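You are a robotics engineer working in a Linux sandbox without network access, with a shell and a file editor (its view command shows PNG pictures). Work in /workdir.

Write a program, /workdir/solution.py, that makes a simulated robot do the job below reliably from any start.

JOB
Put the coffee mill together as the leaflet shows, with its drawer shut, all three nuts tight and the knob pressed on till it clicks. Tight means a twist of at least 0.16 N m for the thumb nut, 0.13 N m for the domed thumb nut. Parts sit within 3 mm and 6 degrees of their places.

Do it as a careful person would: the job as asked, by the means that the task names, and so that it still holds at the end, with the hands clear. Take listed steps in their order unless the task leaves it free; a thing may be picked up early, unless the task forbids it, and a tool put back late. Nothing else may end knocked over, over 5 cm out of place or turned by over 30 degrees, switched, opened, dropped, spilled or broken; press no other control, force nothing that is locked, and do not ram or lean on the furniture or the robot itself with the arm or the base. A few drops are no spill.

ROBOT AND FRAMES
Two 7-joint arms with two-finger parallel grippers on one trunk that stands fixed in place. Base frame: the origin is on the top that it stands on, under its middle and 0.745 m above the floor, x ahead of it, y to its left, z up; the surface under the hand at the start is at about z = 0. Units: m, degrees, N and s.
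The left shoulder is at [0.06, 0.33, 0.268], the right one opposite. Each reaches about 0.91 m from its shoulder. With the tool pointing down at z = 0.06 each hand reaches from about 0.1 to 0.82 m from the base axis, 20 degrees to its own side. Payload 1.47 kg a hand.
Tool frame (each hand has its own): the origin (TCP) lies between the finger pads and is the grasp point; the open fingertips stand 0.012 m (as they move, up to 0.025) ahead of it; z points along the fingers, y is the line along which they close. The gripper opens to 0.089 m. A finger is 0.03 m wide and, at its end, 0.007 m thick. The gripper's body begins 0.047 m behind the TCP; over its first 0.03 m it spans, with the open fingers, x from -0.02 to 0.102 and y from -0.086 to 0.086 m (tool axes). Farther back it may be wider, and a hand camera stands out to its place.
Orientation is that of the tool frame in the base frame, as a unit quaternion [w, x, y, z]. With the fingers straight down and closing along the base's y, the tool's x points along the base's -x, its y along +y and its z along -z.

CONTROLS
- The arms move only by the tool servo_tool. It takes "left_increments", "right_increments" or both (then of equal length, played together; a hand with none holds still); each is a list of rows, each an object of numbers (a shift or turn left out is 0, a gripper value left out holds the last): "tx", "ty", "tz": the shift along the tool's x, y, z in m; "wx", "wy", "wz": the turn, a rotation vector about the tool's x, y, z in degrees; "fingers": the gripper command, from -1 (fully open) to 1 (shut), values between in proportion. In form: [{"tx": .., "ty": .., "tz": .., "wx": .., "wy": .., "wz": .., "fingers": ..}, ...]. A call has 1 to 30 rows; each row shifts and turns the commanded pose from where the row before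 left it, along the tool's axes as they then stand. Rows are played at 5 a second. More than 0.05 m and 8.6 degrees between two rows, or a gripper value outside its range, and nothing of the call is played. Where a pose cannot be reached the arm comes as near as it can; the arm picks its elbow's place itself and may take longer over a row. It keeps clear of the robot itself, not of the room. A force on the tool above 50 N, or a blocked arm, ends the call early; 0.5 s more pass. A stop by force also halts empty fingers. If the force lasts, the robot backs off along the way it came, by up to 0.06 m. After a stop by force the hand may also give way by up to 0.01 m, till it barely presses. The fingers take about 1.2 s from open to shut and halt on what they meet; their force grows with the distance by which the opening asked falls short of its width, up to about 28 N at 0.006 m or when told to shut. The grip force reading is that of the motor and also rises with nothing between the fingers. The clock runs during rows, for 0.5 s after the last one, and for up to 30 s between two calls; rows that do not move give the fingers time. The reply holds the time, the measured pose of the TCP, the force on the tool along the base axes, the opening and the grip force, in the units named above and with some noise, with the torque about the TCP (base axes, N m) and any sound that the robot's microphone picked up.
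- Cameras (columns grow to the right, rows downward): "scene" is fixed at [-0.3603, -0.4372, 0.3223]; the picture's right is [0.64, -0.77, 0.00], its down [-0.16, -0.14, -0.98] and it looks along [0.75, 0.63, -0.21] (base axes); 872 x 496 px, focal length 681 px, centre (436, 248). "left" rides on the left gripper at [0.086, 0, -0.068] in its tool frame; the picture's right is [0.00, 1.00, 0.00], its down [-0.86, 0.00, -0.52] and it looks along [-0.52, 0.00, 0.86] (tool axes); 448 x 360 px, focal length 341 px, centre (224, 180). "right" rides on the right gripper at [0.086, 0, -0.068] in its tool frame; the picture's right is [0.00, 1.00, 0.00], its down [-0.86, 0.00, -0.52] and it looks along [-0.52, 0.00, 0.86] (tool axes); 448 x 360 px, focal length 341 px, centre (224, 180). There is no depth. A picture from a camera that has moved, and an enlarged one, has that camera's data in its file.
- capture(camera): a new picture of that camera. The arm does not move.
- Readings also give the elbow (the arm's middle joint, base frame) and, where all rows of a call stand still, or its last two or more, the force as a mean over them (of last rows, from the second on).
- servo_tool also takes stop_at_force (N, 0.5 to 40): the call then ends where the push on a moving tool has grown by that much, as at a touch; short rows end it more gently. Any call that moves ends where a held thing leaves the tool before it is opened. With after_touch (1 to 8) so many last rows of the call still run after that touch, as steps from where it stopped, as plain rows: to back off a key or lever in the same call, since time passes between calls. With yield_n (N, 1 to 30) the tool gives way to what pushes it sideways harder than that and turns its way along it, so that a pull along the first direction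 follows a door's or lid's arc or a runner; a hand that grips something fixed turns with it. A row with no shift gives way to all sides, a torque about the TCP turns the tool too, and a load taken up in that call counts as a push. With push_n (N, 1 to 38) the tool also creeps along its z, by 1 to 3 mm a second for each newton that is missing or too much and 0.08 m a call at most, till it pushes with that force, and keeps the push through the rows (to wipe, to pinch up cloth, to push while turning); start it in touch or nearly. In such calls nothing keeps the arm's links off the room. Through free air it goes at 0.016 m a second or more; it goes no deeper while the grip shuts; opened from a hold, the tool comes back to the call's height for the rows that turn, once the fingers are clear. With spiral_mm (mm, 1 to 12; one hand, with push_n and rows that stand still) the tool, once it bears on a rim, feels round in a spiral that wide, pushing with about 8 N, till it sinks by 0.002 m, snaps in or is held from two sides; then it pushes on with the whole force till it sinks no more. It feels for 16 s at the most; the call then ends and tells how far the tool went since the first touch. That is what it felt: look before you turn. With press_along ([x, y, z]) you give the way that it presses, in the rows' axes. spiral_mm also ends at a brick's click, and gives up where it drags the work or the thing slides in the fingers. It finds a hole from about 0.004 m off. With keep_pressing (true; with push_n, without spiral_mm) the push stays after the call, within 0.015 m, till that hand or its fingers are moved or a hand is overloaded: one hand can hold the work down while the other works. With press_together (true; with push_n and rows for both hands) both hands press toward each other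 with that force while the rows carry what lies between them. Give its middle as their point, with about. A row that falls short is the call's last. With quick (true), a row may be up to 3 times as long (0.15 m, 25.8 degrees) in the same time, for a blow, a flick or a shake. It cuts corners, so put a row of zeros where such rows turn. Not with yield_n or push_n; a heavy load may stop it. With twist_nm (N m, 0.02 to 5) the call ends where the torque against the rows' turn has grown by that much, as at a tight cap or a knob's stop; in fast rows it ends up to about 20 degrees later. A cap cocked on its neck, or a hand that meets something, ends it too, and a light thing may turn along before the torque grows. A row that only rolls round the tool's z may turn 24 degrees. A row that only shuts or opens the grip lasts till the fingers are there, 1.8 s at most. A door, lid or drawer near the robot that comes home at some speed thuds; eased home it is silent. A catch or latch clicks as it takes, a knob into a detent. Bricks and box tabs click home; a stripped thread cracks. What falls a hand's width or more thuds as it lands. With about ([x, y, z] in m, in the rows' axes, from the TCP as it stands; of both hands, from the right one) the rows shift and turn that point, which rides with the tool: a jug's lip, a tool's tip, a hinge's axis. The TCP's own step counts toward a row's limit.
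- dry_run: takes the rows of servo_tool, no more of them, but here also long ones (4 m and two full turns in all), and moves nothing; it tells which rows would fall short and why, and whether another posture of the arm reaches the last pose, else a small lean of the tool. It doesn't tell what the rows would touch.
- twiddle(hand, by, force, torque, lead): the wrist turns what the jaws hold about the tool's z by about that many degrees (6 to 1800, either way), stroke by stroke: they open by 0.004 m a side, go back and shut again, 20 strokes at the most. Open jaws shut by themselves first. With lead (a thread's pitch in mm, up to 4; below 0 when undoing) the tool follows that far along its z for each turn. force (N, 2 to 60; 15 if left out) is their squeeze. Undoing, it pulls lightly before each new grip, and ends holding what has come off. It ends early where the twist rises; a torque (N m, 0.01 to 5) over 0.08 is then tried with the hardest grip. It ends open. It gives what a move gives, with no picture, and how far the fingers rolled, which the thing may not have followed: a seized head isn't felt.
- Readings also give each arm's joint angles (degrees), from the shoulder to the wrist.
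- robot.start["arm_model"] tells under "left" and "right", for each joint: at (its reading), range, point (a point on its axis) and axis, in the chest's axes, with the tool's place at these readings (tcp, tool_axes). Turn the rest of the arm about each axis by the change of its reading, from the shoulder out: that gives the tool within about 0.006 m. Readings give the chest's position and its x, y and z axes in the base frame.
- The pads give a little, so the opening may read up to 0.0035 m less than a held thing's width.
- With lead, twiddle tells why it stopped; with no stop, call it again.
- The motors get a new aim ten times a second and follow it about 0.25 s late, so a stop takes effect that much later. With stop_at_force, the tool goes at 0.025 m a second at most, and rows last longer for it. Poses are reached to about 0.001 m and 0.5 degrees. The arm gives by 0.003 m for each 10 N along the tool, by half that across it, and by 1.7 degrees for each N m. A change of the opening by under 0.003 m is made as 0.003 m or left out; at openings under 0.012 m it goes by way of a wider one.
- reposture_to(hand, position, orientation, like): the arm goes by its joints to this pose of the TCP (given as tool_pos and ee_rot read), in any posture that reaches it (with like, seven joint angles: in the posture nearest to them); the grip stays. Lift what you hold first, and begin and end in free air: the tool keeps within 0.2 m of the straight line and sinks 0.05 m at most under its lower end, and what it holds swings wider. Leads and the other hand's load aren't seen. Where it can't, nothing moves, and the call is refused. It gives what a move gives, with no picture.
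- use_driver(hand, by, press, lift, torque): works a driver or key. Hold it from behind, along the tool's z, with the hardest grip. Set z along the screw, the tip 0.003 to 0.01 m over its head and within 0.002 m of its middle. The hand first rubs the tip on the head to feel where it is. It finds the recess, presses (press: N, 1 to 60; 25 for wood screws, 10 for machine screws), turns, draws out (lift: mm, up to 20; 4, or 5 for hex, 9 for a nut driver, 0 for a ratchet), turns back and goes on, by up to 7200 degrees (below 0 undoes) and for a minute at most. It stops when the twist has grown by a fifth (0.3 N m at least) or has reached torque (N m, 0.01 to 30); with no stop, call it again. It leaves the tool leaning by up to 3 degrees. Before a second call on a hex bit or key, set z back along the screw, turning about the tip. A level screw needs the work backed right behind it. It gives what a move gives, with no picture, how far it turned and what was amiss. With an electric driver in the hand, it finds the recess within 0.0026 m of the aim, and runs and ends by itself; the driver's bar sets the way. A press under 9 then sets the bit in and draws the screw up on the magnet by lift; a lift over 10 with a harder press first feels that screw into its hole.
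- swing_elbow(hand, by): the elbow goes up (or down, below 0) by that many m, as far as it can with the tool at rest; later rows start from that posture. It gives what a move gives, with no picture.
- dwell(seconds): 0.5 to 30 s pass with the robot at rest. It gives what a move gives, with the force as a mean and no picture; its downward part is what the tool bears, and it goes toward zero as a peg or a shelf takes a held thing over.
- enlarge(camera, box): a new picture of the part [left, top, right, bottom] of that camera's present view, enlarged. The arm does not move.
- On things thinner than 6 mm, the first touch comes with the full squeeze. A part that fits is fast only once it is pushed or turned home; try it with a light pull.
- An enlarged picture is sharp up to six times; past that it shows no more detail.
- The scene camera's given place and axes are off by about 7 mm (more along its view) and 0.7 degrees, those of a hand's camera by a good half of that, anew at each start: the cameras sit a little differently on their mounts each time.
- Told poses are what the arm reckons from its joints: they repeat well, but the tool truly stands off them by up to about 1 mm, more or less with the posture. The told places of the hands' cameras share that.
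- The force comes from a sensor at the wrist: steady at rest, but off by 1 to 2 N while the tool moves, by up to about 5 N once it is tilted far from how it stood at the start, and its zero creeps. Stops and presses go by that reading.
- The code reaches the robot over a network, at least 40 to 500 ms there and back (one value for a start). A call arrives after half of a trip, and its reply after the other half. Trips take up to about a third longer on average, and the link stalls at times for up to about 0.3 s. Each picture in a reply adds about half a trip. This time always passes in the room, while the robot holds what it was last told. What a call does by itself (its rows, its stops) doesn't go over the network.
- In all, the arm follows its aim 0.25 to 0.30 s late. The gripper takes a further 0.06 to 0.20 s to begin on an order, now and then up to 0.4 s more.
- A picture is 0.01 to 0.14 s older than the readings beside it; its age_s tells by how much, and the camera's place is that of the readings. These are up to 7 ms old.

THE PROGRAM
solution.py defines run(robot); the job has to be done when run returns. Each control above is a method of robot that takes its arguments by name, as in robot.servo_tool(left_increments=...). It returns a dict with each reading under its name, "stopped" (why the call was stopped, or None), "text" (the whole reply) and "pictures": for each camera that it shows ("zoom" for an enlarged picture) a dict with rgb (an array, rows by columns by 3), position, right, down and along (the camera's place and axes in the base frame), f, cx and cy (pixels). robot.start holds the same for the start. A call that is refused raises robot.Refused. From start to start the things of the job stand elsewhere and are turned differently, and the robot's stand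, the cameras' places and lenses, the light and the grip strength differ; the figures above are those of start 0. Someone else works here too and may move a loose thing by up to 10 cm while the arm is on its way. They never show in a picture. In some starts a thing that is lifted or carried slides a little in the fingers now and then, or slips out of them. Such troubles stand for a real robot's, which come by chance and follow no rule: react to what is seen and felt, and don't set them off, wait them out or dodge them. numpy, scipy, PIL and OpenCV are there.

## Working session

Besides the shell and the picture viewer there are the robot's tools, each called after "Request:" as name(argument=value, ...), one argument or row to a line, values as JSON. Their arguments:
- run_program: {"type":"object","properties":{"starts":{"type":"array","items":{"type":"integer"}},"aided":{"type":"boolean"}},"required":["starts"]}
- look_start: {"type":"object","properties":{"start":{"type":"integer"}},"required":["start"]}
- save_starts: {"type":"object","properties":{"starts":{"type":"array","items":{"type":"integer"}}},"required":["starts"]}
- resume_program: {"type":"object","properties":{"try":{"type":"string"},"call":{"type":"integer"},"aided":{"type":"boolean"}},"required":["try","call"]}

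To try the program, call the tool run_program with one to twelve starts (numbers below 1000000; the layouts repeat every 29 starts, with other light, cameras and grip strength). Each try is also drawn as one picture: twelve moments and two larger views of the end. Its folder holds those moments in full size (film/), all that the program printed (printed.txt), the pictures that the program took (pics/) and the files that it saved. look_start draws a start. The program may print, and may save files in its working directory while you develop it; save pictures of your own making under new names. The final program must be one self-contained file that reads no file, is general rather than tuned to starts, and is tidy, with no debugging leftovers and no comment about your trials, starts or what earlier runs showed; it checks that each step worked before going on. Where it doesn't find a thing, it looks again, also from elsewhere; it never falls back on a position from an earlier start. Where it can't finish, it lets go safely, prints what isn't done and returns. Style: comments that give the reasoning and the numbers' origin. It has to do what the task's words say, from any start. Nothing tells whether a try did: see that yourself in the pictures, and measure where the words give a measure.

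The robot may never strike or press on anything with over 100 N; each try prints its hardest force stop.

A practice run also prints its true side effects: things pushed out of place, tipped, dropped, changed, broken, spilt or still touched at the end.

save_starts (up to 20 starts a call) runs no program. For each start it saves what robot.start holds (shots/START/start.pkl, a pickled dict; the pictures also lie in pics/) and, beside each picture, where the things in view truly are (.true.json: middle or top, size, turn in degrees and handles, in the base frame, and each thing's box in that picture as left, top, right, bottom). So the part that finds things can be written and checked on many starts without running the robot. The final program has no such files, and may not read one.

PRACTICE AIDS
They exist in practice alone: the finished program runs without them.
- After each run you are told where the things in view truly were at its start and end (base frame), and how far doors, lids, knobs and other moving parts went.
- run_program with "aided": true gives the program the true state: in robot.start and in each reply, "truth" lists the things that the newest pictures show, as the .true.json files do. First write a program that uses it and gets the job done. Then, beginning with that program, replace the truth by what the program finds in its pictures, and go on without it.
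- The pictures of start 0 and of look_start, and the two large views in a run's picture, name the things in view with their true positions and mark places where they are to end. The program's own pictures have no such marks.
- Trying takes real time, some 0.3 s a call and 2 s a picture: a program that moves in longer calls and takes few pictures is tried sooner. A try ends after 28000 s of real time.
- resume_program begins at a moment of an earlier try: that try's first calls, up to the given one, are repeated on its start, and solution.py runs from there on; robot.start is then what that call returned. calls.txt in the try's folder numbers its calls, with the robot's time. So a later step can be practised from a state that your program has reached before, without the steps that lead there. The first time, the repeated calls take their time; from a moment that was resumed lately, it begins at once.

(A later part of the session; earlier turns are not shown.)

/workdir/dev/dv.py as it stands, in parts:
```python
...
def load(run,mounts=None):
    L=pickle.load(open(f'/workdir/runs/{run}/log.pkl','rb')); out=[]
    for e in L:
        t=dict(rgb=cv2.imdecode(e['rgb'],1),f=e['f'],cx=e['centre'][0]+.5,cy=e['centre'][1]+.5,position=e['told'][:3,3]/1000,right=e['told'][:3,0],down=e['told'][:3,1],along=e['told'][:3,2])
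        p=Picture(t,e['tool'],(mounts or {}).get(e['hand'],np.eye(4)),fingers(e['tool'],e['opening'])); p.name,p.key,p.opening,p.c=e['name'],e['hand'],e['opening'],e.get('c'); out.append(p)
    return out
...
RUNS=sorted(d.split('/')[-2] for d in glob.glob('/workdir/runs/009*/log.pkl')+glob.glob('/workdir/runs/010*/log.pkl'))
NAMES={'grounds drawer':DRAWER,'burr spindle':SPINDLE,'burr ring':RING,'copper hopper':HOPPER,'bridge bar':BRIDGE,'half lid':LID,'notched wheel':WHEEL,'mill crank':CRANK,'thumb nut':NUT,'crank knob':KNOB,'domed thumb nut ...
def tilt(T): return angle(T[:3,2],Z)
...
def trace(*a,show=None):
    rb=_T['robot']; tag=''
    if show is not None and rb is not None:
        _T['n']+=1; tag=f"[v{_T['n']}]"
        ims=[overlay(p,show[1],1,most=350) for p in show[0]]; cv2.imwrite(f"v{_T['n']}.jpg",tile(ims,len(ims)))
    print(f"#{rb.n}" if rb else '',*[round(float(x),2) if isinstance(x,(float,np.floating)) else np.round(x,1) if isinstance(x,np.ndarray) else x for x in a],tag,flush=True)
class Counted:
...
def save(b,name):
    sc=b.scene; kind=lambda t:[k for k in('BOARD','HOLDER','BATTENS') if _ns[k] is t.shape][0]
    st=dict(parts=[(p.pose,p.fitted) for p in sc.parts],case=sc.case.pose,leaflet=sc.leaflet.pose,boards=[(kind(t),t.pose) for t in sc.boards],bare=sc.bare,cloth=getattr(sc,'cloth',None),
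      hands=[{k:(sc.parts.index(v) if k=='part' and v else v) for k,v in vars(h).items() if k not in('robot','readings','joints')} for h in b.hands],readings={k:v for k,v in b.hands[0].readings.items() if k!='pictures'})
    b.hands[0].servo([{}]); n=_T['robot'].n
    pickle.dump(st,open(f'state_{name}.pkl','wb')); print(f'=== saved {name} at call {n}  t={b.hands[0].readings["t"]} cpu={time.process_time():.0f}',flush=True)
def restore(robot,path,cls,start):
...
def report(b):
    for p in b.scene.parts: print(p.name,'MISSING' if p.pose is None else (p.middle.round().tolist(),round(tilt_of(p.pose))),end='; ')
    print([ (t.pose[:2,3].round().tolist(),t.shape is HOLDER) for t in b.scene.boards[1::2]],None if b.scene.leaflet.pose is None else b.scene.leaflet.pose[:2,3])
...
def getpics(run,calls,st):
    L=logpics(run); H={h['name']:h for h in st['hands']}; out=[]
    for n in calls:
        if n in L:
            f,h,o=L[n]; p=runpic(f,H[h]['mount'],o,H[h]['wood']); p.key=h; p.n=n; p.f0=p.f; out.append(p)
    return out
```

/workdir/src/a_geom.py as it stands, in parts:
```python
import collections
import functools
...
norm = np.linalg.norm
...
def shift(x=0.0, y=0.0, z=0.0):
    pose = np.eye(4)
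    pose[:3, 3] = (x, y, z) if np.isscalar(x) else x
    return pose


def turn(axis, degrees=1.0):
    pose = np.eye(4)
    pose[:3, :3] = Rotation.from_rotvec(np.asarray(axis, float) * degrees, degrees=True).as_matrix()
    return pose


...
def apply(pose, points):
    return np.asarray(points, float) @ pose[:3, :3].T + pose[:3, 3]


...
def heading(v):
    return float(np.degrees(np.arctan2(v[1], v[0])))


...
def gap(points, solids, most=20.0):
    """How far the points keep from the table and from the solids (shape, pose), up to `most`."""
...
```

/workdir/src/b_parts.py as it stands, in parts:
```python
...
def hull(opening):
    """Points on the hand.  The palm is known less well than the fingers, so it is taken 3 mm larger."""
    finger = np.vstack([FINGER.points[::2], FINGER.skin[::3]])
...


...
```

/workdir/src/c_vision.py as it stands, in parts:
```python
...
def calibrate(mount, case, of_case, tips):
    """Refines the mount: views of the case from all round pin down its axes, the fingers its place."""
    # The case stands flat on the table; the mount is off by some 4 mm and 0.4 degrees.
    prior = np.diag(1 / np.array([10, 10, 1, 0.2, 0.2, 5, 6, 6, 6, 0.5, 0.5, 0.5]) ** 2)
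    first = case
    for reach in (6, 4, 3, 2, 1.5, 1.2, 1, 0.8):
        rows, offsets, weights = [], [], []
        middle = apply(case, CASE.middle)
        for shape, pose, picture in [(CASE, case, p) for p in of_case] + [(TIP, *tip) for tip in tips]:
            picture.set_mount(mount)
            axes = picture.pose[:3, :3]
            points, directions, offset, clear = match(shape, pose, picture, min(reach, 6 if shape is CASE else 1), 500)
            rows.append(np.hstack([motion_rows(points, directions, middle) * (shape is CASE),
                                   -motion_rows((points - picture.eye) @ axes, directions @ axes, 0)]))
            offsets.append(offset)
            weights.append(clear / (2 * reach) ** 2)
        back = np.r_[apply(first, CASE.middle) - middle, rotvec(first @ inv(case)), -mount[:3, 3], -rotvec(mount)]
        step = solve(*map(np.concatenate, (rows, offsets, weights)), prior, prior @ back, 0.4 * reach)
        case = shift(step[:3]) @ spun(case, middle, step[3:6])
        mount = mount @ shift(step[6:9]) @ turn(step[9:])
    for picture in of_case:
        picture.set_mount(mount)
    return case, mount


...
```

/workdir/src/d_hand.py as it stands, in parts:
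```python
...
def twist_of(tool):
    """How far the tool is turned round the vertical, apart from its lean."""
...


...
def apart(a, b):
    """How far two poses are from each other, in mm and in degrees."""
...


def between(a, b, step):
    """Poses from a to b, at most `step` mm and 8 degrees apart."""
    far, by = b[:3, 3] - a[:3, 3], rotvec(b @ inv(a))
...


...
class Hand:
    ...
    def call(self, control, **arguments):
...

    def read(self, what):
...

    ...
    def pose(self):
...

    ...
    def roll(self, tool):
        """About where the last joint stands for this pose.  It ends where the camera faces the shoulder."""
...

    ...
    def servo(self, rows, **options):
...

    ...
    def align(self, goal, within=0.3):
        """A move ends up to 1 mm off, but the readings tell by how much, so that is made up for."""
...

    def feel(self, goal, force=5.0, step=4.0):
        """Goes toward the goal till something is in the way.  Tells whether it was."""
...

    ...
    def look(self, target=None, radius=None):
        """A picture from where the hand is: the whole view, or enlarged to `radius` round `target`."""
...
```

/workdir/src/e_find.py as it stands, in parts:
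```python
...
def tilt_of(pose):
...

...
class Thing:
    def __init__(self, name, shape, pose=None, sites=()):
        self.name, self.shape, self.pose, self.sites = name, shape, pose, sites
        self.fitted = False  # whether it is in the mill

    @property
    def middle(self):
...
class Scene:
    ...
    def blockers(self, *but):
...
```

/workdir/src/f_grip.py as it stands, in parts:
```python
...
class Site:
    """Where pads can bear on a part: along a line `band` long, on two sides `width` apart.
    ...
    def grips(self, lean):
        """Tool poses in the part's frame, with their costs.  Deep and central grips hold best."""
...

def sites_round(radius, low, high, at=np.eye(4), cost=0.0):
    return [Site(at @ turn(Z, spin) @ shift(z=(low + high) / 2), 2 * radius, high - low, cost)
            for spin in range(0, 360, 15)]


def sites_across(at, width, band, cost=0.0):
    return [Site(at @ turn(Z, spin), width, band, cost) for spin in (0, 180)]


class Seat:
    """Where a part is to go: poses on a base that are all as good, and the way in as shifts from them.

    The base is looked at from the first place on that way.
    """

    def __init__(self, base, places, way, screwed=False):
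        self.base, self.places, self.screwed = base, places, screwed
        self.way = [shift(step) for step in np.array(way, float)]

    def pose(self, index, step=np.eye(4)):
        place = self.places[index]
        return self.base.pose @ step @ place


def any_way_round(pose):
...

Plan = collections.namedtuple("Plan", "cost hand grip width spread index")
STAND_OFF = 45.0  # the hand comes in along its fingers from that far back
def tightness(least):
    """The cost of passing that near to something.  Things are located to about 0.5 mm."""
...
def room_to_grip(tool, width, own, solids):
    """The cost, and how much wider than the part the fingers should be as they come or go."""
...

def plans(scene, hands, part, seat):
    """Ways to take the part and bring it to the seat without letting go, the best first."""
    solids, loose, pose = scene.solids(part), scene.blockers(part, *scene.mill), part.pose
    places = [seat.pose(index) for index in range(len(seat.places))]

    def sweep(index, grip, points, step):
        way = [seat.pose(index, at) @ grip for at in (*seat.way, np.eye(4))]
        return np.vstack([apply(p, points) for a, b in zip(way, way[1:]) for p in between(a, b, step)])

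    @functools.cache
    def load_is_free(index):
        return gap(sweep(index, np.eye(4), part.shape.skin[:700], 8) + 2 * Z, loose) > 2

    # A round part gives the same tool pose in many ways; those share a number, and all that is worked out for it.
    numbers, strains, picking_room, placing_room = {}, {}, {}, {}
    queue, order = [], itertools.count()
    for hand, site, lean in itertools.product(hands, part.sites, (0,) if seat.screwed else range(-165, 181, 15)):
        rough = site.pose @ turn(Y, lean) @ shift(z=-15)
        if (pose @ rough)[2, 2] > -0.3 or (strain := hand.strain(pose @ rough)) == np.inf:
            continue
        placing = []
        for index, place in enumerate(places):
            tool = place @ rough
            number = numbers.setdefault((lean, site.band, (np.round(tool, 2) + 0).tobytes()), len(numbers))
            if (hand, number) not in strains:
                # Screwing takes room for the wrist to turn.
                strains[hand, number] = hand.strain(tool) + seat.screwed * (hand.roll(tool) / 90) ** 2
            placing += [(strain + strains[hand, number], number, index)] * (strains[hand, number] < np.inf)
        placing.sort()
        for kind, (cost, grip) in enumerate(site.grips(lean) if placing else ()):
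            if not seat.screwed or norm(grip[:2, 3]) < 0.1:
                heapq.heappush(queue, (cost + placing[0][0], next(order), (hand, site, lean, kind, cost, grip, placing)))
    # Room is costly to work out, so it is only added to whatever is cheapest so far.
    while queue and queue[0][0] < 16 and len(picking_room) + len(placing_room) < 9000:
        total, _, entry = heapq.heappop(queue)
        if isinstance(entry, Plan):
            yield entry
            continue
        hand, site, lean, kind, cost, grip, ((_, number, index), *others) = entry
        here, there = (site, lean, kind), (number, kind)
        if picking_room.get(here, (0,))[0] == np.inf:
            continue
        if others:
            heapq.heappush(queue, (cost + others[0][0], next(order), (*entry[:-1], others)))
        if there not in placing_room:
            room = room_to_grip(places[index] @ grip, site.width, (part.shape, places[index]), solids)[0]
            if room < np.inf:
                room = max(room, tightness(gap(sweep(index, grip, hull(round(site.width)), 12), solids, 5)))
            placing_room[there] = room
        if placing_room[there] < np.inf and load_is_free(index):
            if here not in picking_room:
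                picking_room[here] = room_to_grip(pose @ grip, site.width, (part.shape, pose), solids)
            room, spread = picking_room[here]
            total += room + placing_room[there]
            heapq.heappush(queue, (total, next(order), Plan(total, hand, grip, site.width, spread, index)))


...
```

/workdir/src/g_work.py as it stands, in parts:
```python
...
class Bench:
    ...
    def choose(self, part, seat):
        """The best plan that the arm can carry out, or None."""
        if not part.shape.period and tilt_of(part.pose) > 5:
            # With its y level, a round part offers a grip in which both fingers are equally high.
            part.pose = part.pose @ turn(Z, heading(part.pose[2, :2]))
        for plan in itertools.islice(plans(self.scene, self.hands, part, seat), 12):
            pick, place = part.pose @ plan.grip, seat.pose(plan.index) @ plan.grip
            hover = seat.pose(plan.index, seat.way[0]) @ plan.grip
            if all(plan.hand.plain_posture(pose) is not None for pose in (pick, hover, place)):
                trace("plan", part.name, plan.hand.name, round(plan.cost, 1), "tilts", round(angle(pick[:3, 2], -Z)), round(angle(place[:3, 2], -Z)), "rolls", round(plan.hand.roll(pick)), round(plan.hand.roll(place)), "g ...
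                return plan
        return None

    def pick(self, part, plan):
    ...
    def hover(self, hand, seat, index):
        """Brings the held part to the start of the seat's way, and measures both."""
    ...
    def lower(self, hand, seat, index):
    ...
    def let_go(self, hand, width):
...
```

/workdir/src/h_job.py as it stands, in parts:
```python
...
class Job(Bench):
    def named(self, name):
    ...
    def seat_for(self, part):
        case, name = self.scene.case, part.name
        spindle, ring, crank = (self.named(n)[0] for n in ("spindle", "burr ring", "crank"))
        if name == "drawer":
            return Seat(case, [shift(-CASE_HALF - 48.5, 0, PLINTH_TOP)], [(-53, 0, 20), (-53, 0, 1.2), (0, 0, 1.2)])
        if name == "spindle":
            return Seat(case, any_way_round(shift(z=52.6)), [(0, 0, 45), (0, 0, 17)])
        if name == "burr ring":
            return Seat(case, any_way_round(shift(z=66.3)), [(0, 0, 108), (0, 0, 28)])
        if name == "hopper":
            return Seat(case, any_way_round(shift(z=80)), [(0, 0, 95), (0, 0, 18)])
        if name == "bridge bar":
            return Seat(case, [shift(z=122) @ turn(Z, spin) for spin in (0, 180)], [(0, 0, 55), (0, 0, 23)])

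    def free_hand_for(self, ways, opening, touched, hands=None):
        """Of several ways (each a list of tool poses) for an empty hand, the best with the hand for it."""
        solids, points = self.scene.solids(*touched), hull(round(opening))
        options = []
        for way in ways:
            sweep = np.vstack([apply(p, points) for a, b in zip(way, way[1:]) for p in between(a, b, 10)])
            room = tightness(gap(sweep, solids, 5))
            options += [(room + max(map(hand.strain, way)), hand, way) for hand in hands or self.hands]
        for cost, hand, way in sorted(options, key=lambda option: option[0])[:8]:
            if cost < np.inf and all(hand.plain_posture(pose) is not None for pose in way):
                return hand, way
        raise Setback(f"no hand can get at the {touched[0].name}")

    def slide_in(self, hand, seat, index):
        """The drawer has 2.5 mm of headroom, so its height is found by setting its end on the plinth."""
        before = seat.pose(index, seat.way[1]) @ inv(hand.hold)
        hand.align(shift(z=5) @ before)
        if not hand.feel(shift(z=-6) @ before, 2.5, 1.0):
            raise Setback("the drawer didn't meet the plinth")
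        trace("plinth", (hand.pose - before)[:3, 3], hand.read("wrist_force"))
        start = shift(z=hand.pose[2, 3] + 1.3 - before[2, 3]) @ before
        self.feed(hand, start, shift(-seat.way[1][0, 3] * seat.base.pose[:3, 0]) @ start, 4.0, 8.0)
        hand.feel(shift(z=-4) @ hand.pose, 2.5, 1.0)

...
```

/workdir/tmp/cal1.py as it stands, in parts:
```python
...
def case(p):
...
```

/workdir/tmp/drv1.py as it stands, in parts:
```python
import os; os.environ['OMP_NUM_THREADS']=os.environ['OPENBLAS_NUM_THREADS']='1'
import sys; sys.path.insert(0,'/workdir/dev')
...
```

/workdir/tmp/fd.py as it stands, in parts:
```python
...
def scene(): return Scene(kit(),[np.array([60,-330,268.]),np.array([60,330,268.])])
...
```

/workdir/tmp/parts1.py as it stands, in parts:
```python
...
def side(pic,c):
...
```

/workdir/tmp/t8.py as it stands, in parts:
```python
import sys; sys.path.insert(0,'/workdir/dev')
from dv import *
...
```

View /workdir/tmp/m.png

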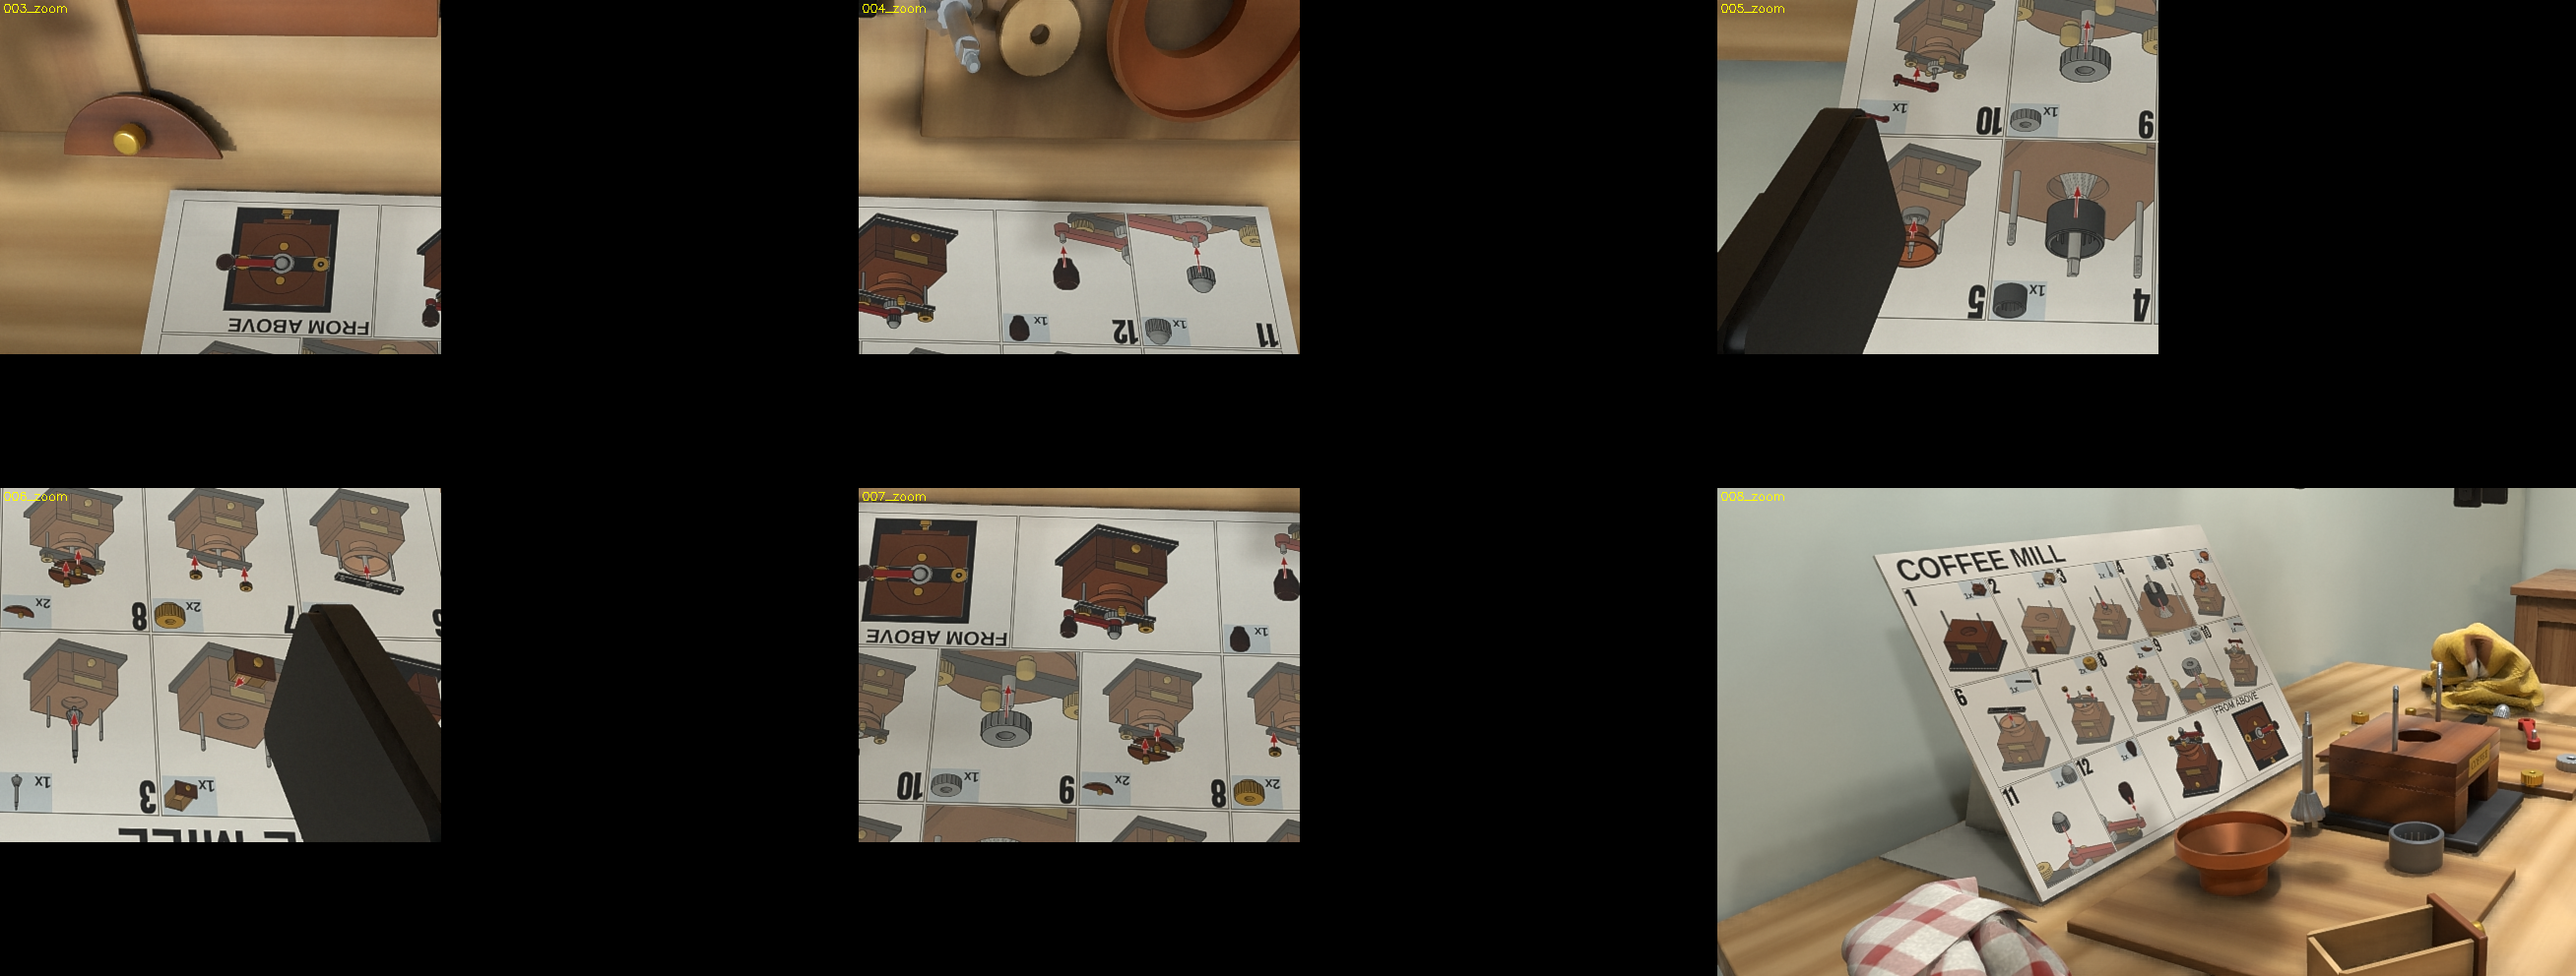

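```bash
cd /workdir && python3 - <<'E'
import re
s=open('src/c_vision.py').read()
s=s.replace("""    prior = np.diag(1 / np.array([10, 10, 1, 0.2, 0.2, 5, 6, 6, 6, 0.5, 0.5, 0.5]) ** 2)
    first = case
""","""    prior = np.diag(1 / np.array([10, 10, 0.05, 0.05, 0.05, 5, 6, 6, 6, 0.5, 0.5, 0.5]) ** 2)
    first = case = shift(*case[:2, 3]) @ turn(Z, heading(case[:, 0]))
""")
open('src/c_vision.py','w').write(s)
E
python3 tmp/t8.py
```

```text
right [-0.39  0.16  2.67] -> [0.05 0.08 3.48] [-0.02  0.02 -0.09] [349.02  90.56   0.  ] 0.7222292651588968 no tips [0.33 0.92 3.78] [ 0.13 -0.03 -0.07] [349.06  90.56  -0.  ]
left [ 0.74  4.22 -7.3 ] -> [ 0.23  3.41 -6.9 ] [-0.21 -0.27  0.13] [348.69  90.15   0.  ] 0.7289301415751676 no tips [ 0.63  3.82 -6.02] [-0.13 -0.33  0.18] [348.74  90.23   0.  ]
3 [278.91 345.64  10.14] dz 0.14 0.64
3 [493.11 180.59   1.5 ] dz 1.0 0.69
3 [366.59 261.43  10.1 ] dz 0.1 0.88
3 [425.51 364.66  10.64] dz 0.64 0.81
3 [ 380.66 -130.33   18.38] dz 0.38 0.82
5 [348.4   90.3   66.56] dz 0.56 0.64
6 [348.53  88.55  80.88] dz 0.88 0.78
6 [349.19  89.56 122.5 ] dz 0.5 0.71
6 [348.13  89.82   0.74] dz 0.74 0.71
6 [348.79  90.17   0.08] dz 0.08 0.8
```

```bash
cd /workdir && python3 - <<'E'
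s=open('src/h_job.py').read()
s=s.replace("""[(0, 0, 55), (0, 0, 23)])
""","""[(0, 0, 55), (0, 0, 23)])
        twins = [inv(case.pose) @ twin.pose for twin in self.named(name) if twin.fitted]
        if name == "thumb nut":
            posts = [y for y in (-POST_Y, POST_Y) if not any(y * twin[1, 3] > 0 for twin in twins)]
            return Seat(case, [p for y in posts for p in any_way_round(shift(0, y, 130))], [(0, 0, 45), (0, 0, 16)], True)
        if name == "half lid":
            sides = [turn(Z, spin) for spin in (0, 180)]
            sides = [side for side in sides if not any(side[0, 0] * twin[0, 0] > 0 for twin in twins)]
            return Seat(case, [side @ shift(0.5, 0, 114.8) for side in sides], [(0, 0, 45), (0, 0, 19)])
        if name == "notched wheel":
            return Seat(spindle, any_way_round(shift(z=77.4)), [(0, 0, 50), (0, 0, 37)])
        if name == "domed nut":
            return Seat(spindle, any_way_round(shift(z=100.4)), [(0, 0, 35), (0, 0, 15)], True)
        if name == "knob":
            return Seat(crank, any_way_round(shift(CRANK_ARM, 0, 11)), [(0, 0, 35), (0, 0, 15)])
""")
open('src/h_job.py','w').write(s)
E
cat > tmp/mk7.py <<'E'
import sys; sys.path.insert(0,'/workdir/dev')
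from dv import *
st=pickle.load(open('runs/019_start7/state_found.pkl','rb')); M={}
for h in st['hands']:
    C=[p for p in getpics('019',range(1,71),st) if p.key==h['name'] and 'zoom' in p.file]
    tips=[(pose,p) for p in C[:3] for _,pose in p.blockers]
    for p in C[:3]: p.blockers=[]
    M[h['name']]=calibrate(h['mount'],st['case'],C[3:],tips)[1]
s=pickle.load(open('runs/020_start7/state_s4.pkl','rb'))
for h in s['hands']: h['mount']=M[h['name']]
s['case'][2,3]=0
for (T,f),z in zip(s['parts'],(12,52.6,66.3,80,122)): print(T[:3,3]); T[2,3]=z
pickle.dump(s,open('runs/020_start7/state_s4b.pkl','wb'))
E
python3 tmp/mk7.py
cat > solution.py <<'E'
import os; os.environ['OMP_NUM_THREADS']=os.environ['OPENBLAS_NUM_THREADS']='1'
import sys; sys.path.insert(0,'/workdir/dev')
from dv import *
def run(robot):
    robot=Counted(robot,501); t0=time.time()
    b=restore(robot,'/workdir/runs/020_start7/state_s4b.pkl',Job,7)
    part=b.named('thumb nut')[0]
    seat=b.seat_for(part); plan=b.choose(part,seat); b.pick(part,plan); hand=plan.hand
    b.hover(hand,seat,plan.index)
    tool=lambda step: seat.pose(plan.index,step)@inv(hand.hold)
    hand.align(tool(seat.way[0])); hand.feel(tool(seat.way[-1]),4,5); hand.align(tool(seat.way[-1]))
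    save(b,'over')
    r=hand.feel(tool(np.eye(4)),4,2); hand.servo([{},{},{}])
    trace('contact',r,(hand.pose-tool(np.eye(4)))[:3,3],hand.read('wrist_force'))
    save(b,'touch')
    for k in range(3):
        r=hand.call('twiddle',hand=hand.name,by=360,lead=1.0,torque=0.2)
        trace('twiddle',r['stopped'],(hand.pose-tool(np.eye(4)))[:3,3],r['text'][:r['text'].find('truth')][:1500])
        hand.look(part.middle,25)
        trace([t for t in robot.last['truth'] if 'nut' in t['name'] or 'case' in t['name']])
E
```

```text
[284.45  90.06   9.83]
[347.98  89.89  53.9 ]
[347.89  90.38  66.26]
[348.57  89.13  81.53]
[348.72  88.75 122.83]
```

Request:
resume_program(
  try="020_start7",
  call=501,
  aided=true,
)

```text
start 7: the program crashed; ended at 688 s after 0 calls; force stops 0; side effects: none; picture: runs/021_start7/film.png
truly, at the start (base frame, m): mill case middle [0.34, 0.09, 0.071], turned -90.0 degrees; grounds drawer middle [0.248, 0.364, 0.03], turned 59.0 degrees; burr spindle middle [0.493, 0.181, 0.056], turned 179.0 degrees; burr ring middle [0.366, 0.261, 0.024], turned -124.0 degrees; copper hopper middle [0.425, 0.365, 0.031], turned -90.0 degrees; bridge bar middle [0.38, -0.13, 0.022], turned -90.0 degrees; half lid middle [0.451, -0.068, 0.024], turned -90.0 degrees; half lid middle [0.533, -0.121, 0.014], turned 39.0 degrees; notched wheel middle [0.308, -0.045, 0.016], turned -90.0 degrees; mill crank middle [0.335, -0.127, 0.022], turned 78.0 degrees; thumb nut middle [0.399, -0.015, 0.017], turned -62.0 degrees; thumb nut middle [0.201, -0.135, 0.007], turned -46.0 degrees; crank knob middle [0.248, -0.275, 0.014], turned -143.0 degrees; domed thumb nut middle [0.498, -0.201, 0.01], turned 137.0 degrees; crank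 board middle [0.35, -0.13, 0.009], turned -90.0 degrees; mill leaflet middle [0.633, 0.223, 0.133], turned -90.0 degrees
truly, at the end (base frame, m): mill case middle [0.34, 0.09, 0.071], turned -90.0 degrees; grounds drawer middle [0.318, 0.089, 0.032], turned -90.0 degrees; burr spindle middle [0.348, 0.09, 0.109], turned 168.0 degrees; burr ring middle [0.346, 0.09, 0.087], turned 126.0 degrees; copper hopper middle [0.347, 0.09, 0.115], turned -89.0 degrees; bridge bar middle [0.349, 0.09, 0.14], turned -90.0 degrees; half lid middle [0.533, -0.121, 0.014], turned 39.0 degrees; notched wheel middle [0.308, -0.045, 0.016], turned -90.0 degrees; mill crank middle [0.335, -0.127, 0.022], turned 78.0 degrees; thumb nut middle [0.201, -0.135, 0.007], turned -46.0 degrees; crank knob middle [0.248, -0.275, 0.014], turned -143.0 degrees; domed thumb nut middle [0.498, -0.201, 0.01], turned 137.0 degrees; hopper board middle [0.35, 0.31, 0.013], turned -90.0 degrees; crank board middle [0.35, -0.13, 0.009], turned -90.0 degrees; mill leaflet middle [0.633, 0.223, 0.133], turned -90.0 degrees; yellow t-shirt middle [0.443, -0.378, 0.032], its own corners (two of the hem, then the upper outer ends) [[0.364, -0.383, 0.001], [0.436, -0.375, 0.001], [0.492, -0.477, 0.001], [0.388, -0.302, 0.001]], the middle of its top edge [0.527, -0.401, 0.005], 20% lying open
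Traceback (most recent call last):
  File "solution.py", line 8, in run
    seat=b.seat_for(part); plan=b.choose(part,seat); b.pick(part,plan); hand=plan.hand
                                                     ~~~~~~^^^^^^^^^^^
  File "/workdir/src/g_work.py", line 201, in pick
    hand, shape = plan.hand, part.shape
                  ^^^^^^^^^
AttributeError: 'NoneType' object has no attribute 'hand'
```

```bash
cd /workdir && ls runs/021_start7 runs/021_start7/film runs/020_start7/film; head -5 runs/021_start7/calls.txt; tail -3 runs/021_start7/calls.txt; tail -3 runs/020_start7/calls.txt; python3 tmp/m2.py 2 1 $(ls runs/020_start7/film/* | tail -2) $(ls runs/021_start7/film/* | tail -2)
```

```text
runs/020_start7/film:
00_0s.png
01_24s.png
02_48s.png
03_90s.png
04_136s.png
05_174s.png
06_218s.png
07_271s.png
08_339s.png
09_464s.png
10_575s.png
11_691s.png

runs/021_start7:
calls.txt
film
film.png
printed.txt
solution.py

runs/021_start7/film:
00_256s.png
01_287s.png
02_303s.png
03_339s.png
04_376s.png
05_418s.png
06_440s.png
07_489s.png
08_545s.png
09_606s.png
10_638s.png
11_688s.png
1 2.5 s reposture_to
2 4.9 s reposture_to
3 5.2 s capture
4 7.2 s reposture_to
5 7.4 s capture
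499 685.0 s dry_run
500 686.3 s servo_tool
501 687.5 s servo_tool
499 688.6 s dry_run
500 690.0 s servo_tool
501 691.2 s servo_tool
```

View /workdir/tmp/m.png

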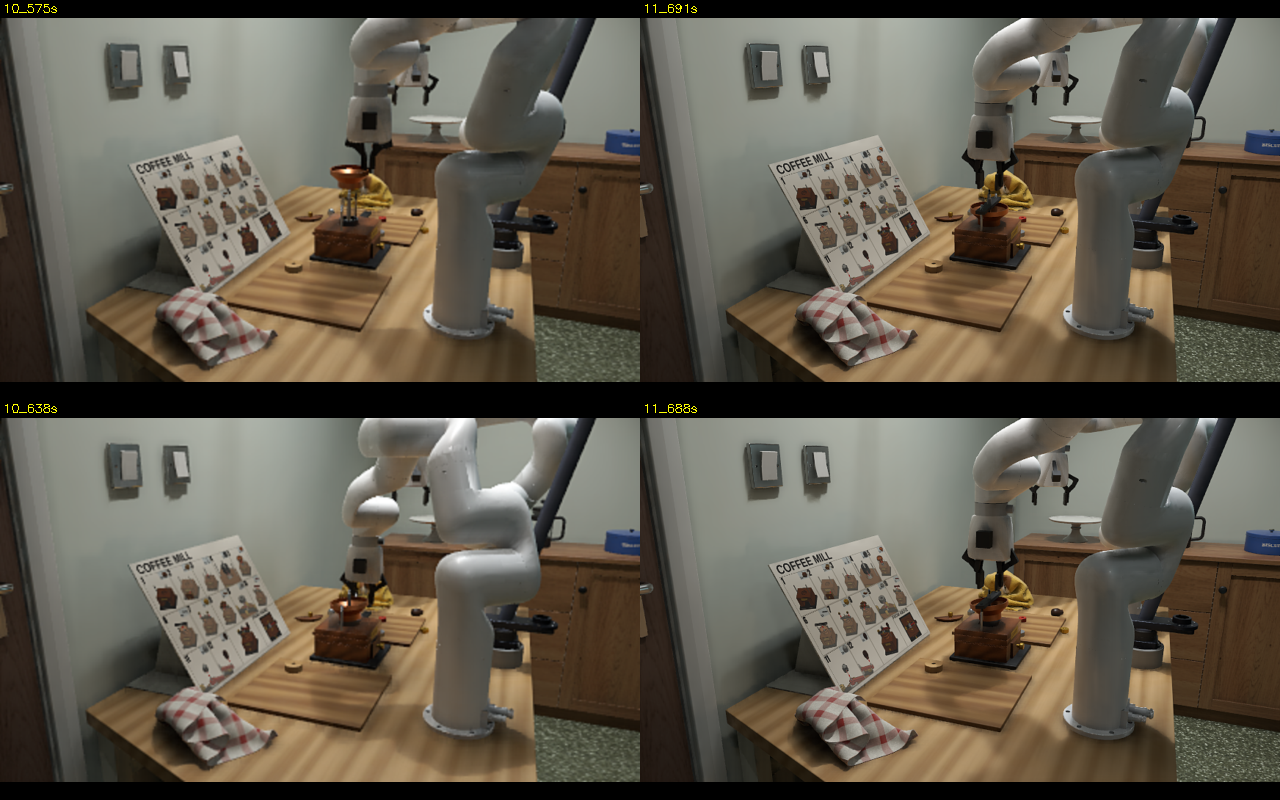

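```bash
cd /workdir
cat tmp/pl.py; python3 - <<'E'
s=open('src/f_grip.py').read()
a=s.index("def sites_round"); b=s.index("def sites_across")
s=s[:a]+s[b:]
a=s.index("def plans("); 
s=s[:a]+'''def plans(scene, hands, part, seat):
    """Ways to take the part and bring it to the seat without letting go, the best first."""
    shape, solids, loose = part.shape, scene.solids(part), scene.blockers(part, *scene.mill)
    # With its y level, a round part that lies offers a grip in which both fingers are equally high.
    starts = [part.pose] if shape.period else any_way_round(part.pose @ turn(Z, heading(part.pose[2, :2])))
    places = [seat.pose(index) for index in range(len(seat.places))]

    def sweep(index, grip, points, step):
        way = [seat.pose(index, at) @ grip for at in (*seat.way, np.eye(4))]
        return np.vstack([apply(p, points) for a, b in zip(way, way[1:]) for p in between(a, b, step)])

    def picking_room(index, grip, width):
        return room_to_grip(starts[index] @ grip, width, (shape, starts[index]), solids)

    def placing_room(index, grip, width):
        room, _ = room_to_grip(places[index] @ grip, width, (shape, places[index]), solids)
        if room < np.inf:
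            room = max(room, tightness(gap(sweep(index, grip, hull(round(width)), 12), solids, 5)))
        return room, 0

    def ranked(costs):
        return sorted((cost, False, index) for cost, index in costs if cost < np.inf)

    def bad_memory(hand, tool):
        return 3.0 * sum(hand is failed and apart(tool, pose)[1] < 25 for failed, pose in part.failures)

    free = [index for index in range(len(places)) if gap(sweep(index, np.eye(4), shape.skin[:700], 8) + 3 * Z, loose) > 2]
    queue, order, rooms = [], itertools.count(), {}
    for hand, site, lean in itertools.product(hands, part.sites, (0,) if seat.screwed else range(-165, 181, 15)):
        rough = site.pose @ turn(Y, lean) @ shift(z=-15)
        picking = ranked((hand.strain(p @ rough) + bad_memory(hand, p @ rough), i) for i, p in enumerate(starts))
        # Screwing takes room for the wrist to turn.
        placing = ranked((hand.strain(places[i] @ rough) + seat.screwed * (hand.roll(places[i] @ rough) / 90) ** 2, i)
                         for i in free if picking)
        for kind, (cost, grip) in enumerate(site.grips(lean) if placing else ()):
            if not seat.screwed or norm(grip[:2, 3]) < 0.1:
                entry = (hand, (site, lean, kind), cost, grip, [list(picking), list(placing)])
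                heapq.heappush(queue, (cost + picking[0][0] + placing[0][0], next(order), entry))
    # Room is costly to work out, so it is only added to whatever is cheapest so far.
    while queue and queue[0][0] < 16 and len(rooms) < 9000:
        total, _, entry = heapq.heappop(queue)
        hand, key, cost, grip, ends = entry
        width = key[0].width
        unknown = [end for end in (1, 0) if not ends[end][0][1]]
        if not unknown:
            start, index = (options[0][2] for options in ends)
            yield Plan(total, hand, starts[start], grip, width, rooms[key, 0, start][1], index)
            continue
        end = unknown[0]
        strain, _, index = ends[end].pop(0)
        if (key, end, index) not in rooms:
            rooms[key, end, index] = (picking_room, placing_room)[end](index, grip, width)
        if rooms[key, end, index][0] < np.inf:
            bisect.insort(ends[end], (strain + rooms[key, end, index][0], True, index))
        if ends[end]:
            heapq.heappush(queue, (cost + ends[0][0][0] + ends[1][0][0], next(order), entry))


def kit():
    """The parts in the leaflet's order, each with the places where it can be gripped."""
    def across(at, width, band):
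        return [Site(at @ turn(Z, spin), width, band) for spin in (0, 180)]

    def round_by(radius, low, high, cost=0.0):
        return [Site(shift(z=(low + high) / 2), 2 * radius, high - low, cost)]

    return [
        Thing("drawer", DRAWER, sites=[site for x in (20, 30, 45) for site in across(shift(x, 0, 24), 56, 18)]),
        Thing("spindle", SPINDLE, sites=round_by(4.9, 66, 88) + round_by(4.9, 46, 68, 0.3)),
        Thing("burr ring", RING, sites=round_by(23, 17, 27)),
        # The hopper is wider than the fingers open.  Flat pads on its curved wall stay 5.2 mm apart.
        Thing("hopper", HOPPER, sites=across(shift(0, 43.4, 38), 5.2, 8)),
        Thing("bridge bar", BRIDGE, sites=across(shift(z=3.9) @ turn(Z, 90), 22, 7.8)),
        *(Thing("thumb nut", NUT, sites=round_by(11.6, 4, 14)) for _ in range(2)),
        *(Thing("half lid", LID, sites=[Site(at, 13.8, 9) for at in any_way_round(shift(27, 0, 20.5))]) for _ in range(2)),
        Thing("notched wheel", WHEEL, sites=round_by(16.6, 0, 11.8)),
        Thing("crank", CRANK, sites=across(shift(29, 0, 7.4), 11.6, 7)),
        Thing("domed nut", DOME, sites=round_by(10.6, 0, 12)),
        Thing("knob", KNOB, sites=round_by(13.4, 15, 28))]
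'''
a=s.index("def sites_across"); b=s.index("class Seat")
s=s[:a]+s[b:]
s=s.replace('"cost hand grip width spread index"','"cost hand start grip width spread index"')
open('src/f_grip.py','w').write(s)
s=open('src/a_geom.py').read().replace("import collections","import bisect\nimport collections"); open('src/a_geom.py','w').write(s)
s=open('src/e_find.py').read().replace("""        self.fitted = False  # whether it is in the mill
""","""        self.fitted = False  # whether it is in the mill
        self.failures = []   # the grips (hand, tool pose) that came to nothing
"""); open('src/e_find.py','w').write(s)
s=open('src/g_work.py').read()
s=s.replace('''        if not part.shape.period and tilt_of(part.pose) > 5:
            # With its y level, a round part offers a grip in which both fingers are equally high.
            part.pose = part.pose @ turn(Z, heading(part.pose[2, :2]))
''','').replace("pick, place = part.pose @ plan.grip,","pick, place = plan.start @ plan.grip,").replace("""        hand, shape = plan.hand, part.shape
""","""        hand, shape, part.pose = plan.hand, part.shape, plan.start
""")
open('src/g_work.py','w').write(s)
E
cat > tmp/pl2.py <<'E'
import sys; sys.path.insert(0,'/workdir/dev')
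from dv import *
class R:
    start={}; Refused=Exception
b=restore(R,'runs/020_start7/state_s4b.pkl',Job,7)
for part in b.scene.parts[5:]:
    seat=b.seat_for(part)
    if seat is None: part.pose=b.scene.case.pose@shift(z=142)@turn(Z,-90); part.fitted=True; continue
    t=time.time(); plan=b.choose(part,seat); print(part.name,plan is not None,round(time.time()-t,1))
    part.pose=seat.pose(plan.index if plan else 0); part.fitted=True
E
python3 tmp/pl2.py
```

```text
import os; os.environ['OMP_NUM_THREADS']=os.environ['OPENBLAS_NUM_THREADS']='1'
import sys; sys.path.insert(0,'/workdir/dev')
from dv import *
class R: start={}
b=restore(R(),'runs/013_start7/state_found.pkl',Job,7)
for p in b.scene.parts[:5]:
    t0=time.time(); seat=b.seat_for(p)
    for pl in itertools.islice(plans(b.scene,b.hands,p,seat),3):
        pick,place=p.pose@pl.grip,seat.pose(pl.index)@pl.grip
        print(p.name,pl.hand.name,round(pl.cost,1),'tilts',round(angle(pick[:3,2],-Z)),round(angle(place[:3,2],-Z)),'rolls',round(pl.hand.roll(pick)),round(pl.hand.roll(place)),pl.grip[:3,3],pl.spread,f'{time.time()-t0:.1f}s')
    p.pose=seat.pose(0); p.fitted=True
thumb nut False 2.1
 plan thumb nut left 1.1 tilts 0 0 rolls -34 3 grip [-0.   0.  28.9] 14 
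thumb nut True 1.4
 plan half lid right 0.7 tilts 0 0 rolls -34 -53 grip [33.  -0.  38.9] 14 
half lid True 3.9
 plan half lid right 0.7 tilts 1 0 rolls -75 -59 grip [33.   0.  38.9] 14 
half lid True 2.0
 plan notched wheel left 3.2 tilts 1 0 rolls -71 24 grip [-0.   0.  26.8] 14 
notched wheel True 12.2
domed nut False 1.2
 plan knob right 7.1 tilts 24 75 rolls 29 105 grip [23.1  0.  17.3] 14 
knob True 20.0
```

```bash
cd /workdir && cat > tmp/pl3.py <<'E'
import sys; sys.path.insert(0,'/workdir/dev')
from dv import *
class R:
    start={}; Refused=Exception
b=restore(R,'runs/020_start7/state_s4b.pkl',Job,7)
report(b)
for part in (b.scene.parts[5],b.scene.parts[11]):
    print(part.name,part.pose[:3,3],tilt_of(part.pose))
    site=part.sites[0]
    for cost,grip in site.grips(0):
        if norm(grip[:2,3])<.1:
            print(round(cost,2),grip[:3,3],[round(room_to_grip(p@grip,site.width,(part.shape,p),b.scene.solids(part))[0],1) for p in any_way_round(part.pose)[::2]])
    print([[round(h.strain(p@grip),1) for p in any_way_round(part.pose)[::2]] for h in b.hands])
E
python3 tmp/pl3.py
```

```text
drawer ([319.0, 90.0, 31.0], 0); spindle ([348.0, 90.0, 109.0], 0); burr ring ([348.0, 90.0, 80.0], 0); hopper ([349.0, 89.0, 101.0], 0); bridge bar ([349.0, 89.0, 126.0], 0); thumb nut ([202.0, -135.0, 7.0], 1); thumb nut ([400.0, -15.0, 16.0], 0); half lid ([451.0, -67.0, 23.0], 0); half lid ([534.0, -120.0, 14.0], 1); notched wheel ([309.0, -45.0, 16.0], 1); crank ([337.0, -127.0, 21.0], 1); domed nut ([499.0, -201.0, 10.0], 1); knob ([249.0, -275.0, 12.0], 93); [([351.0, -130.0], False), ([350.0, 312.0], True)] [537.16 222.34]
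thumb nut [ 202.41 -134.43   -0.29] 1.3569576506291827
1.5 [-0.    0.   30.39] [inf, inf, inf, inf, inf, inf, inf, inf, inf, inf, inf, inf]
0.84 [-0.    0.   28.89] [inf, inf, inf, inf, inf, inf, inf, inf, inf, inf, inf, inf]
0.4 [-0.    0.   27.39] [inf, inf, inf, inf, inf, inf, inf, inf, inf, inf, inf, inf]
0.12 [-0.    0.   25.39] [inf, inf, inf, inf, inf, inf, inf, inf, inf, inf, inf, inf]
0.07 [-0.    0.   22.89] [inf, inf, inf, inf, inf, inf, inf, inf, inf, inf, inf, inf]
0.04 [-0.    0.   18.89] [inf, inf, inf, inf, inf, inf, inf, inf, inf, inf, inf, inf]
0.02 [-0.    0.   13.89] [inf, inf, inf, inf, inf, inf, inf, inf, inf, inf, inf, inf]
[[0.8, 2.8, 4.9, 1.8, 0.5, 0.7, 1.0, 1.2, 1.2, 1.1, 0.9, 0.6], [0.0, 0.0, 0.0, 0.0, 0.0, 0.0, 0.0, 0.0, 0.7, 3.2, 3.6, 0.8]]
domed nut [ 499.1  -200.66    0.06] 0.7932221239149093
1.5 [-0.    0.   27.43] [inf, inf, inf, inf, inf, inf, inf, inf, inf, inf, inf, inf]
0.93 [-0.    0.   25.93] [inf, inf, inf, inf, inf, inf, inf, inf, inf, inf, inf, inf]
0.5 [-0.    0.   24.43] [inf, inf, inf, inf, inf, inf, inf, inf, inf, inf, inf, inf]
0.12 [-0.    0.   22.43] [inf, inf, inf, inf, inf, inf, inf, inf, inf, inf, inf, inf]
0.07 [-0.    0.   19.93] [inf, inf, inf, inf, inf, inf, inf, inf, inf, inf, inf, inf]
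0.04 [-0.    0.   15.93] [inf, inf, inf, inf, inf, inf, inf, inf, inf, inf, inf, inf]
0.02 [-0.    0.   10.93] [inf, inf, inf, inf, inf, inf, inf, inf, inf, inf, inf, inf]
[[3.2, 3.6, 0.9, 0.0, 0.0, 0.0, 0.0, 0.0, 0.0, 0.0, 0.0, 0.6], [inf, inf, 4.5, 4.1, 3.8, 3.9, 4.2, 4.7, inf, inf, inf, inf]]
```

```bash
cd /workdir && cat >> tmp/mk7.py <<'E'
for h in st['hands']: h['mount']=M[h['name']]
st['case'][2,3]=0
pickle.dump(st,open('runs/019_start7/state_foundb.pkl','wb'))
E
python3 tmp/mk7.py >/dev/null
cat > solution.py <<'E'
import os; os.environ['OMP_NUM_THREADS']=os.environ['OPENBLAS_NUM_THREADS']='1'
import sys; sys.path.insert(0,'/workdir/dev')
from dv import *
def run(robot):
    robot=Counted(robot,164); t0=time.time()
    b=restore(robot,'/workdir/runs/019_start7/state_foundb.pkl',Job,7)
    for part in b.scene.parts[3:5]:
        seat=b.seat_for(part); plan=b.choose(part,seat); b.pick(part,plan); hand=plan.hand
        b.hover(hand,seat,plan.index); b.lower(hand,seat,plan.index); b.let_go(hand,plan.width); part.fitted=True
    part=b.named('thumb nut')[1]
    seat=b.seat_for(part); plan=b.choose(part,seat); b.pick(part,plan); hand=plan.hand
    b.hover(hand,seat,plan.index)
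    tool=lambda step: seat.pose(plan.index,step)@inv(hand.hold)
    hand.align(tool(seat.way[0])); hand.feel(tool(seat.way[-1]),4,5); hand.align(tool(seat.way[-1]))
    save(b,'over')
    r=hand.feel(tool(np.eye(4)),4,2); hand.servo([{},{},{}])
    trace('contact',r,(hand.pose-tool(np.eye(4)))[:3,3],hand.read('wrist_force'))
    hand.look(part.middle,25)
    for k in range(6):
        r=hand.call('twiddle',hand=hand.name,by=360,lead=1.0,torque=0.2)
        txt=r['text'][:r['text'].find('truth')]
        trace('twiddle',r['stopped'],(hand.pose-tool(np.eye(4)))[:3,3],round(twist_of(hand.pose)),hand.opening,hand.read('wrist_force'),[l for l in txt.split('\n') if not l.startswith(('left','right','chest'))])
        hand.look(part.middle,25)
        trace([(t['name'],t['centre'],t.get('yaw_deg')) for t in robot.last['truth'] if 'nut' in t['name'] or 'case' in t['name']])
    print(r.keys())
E
```

```text
(no output)
```

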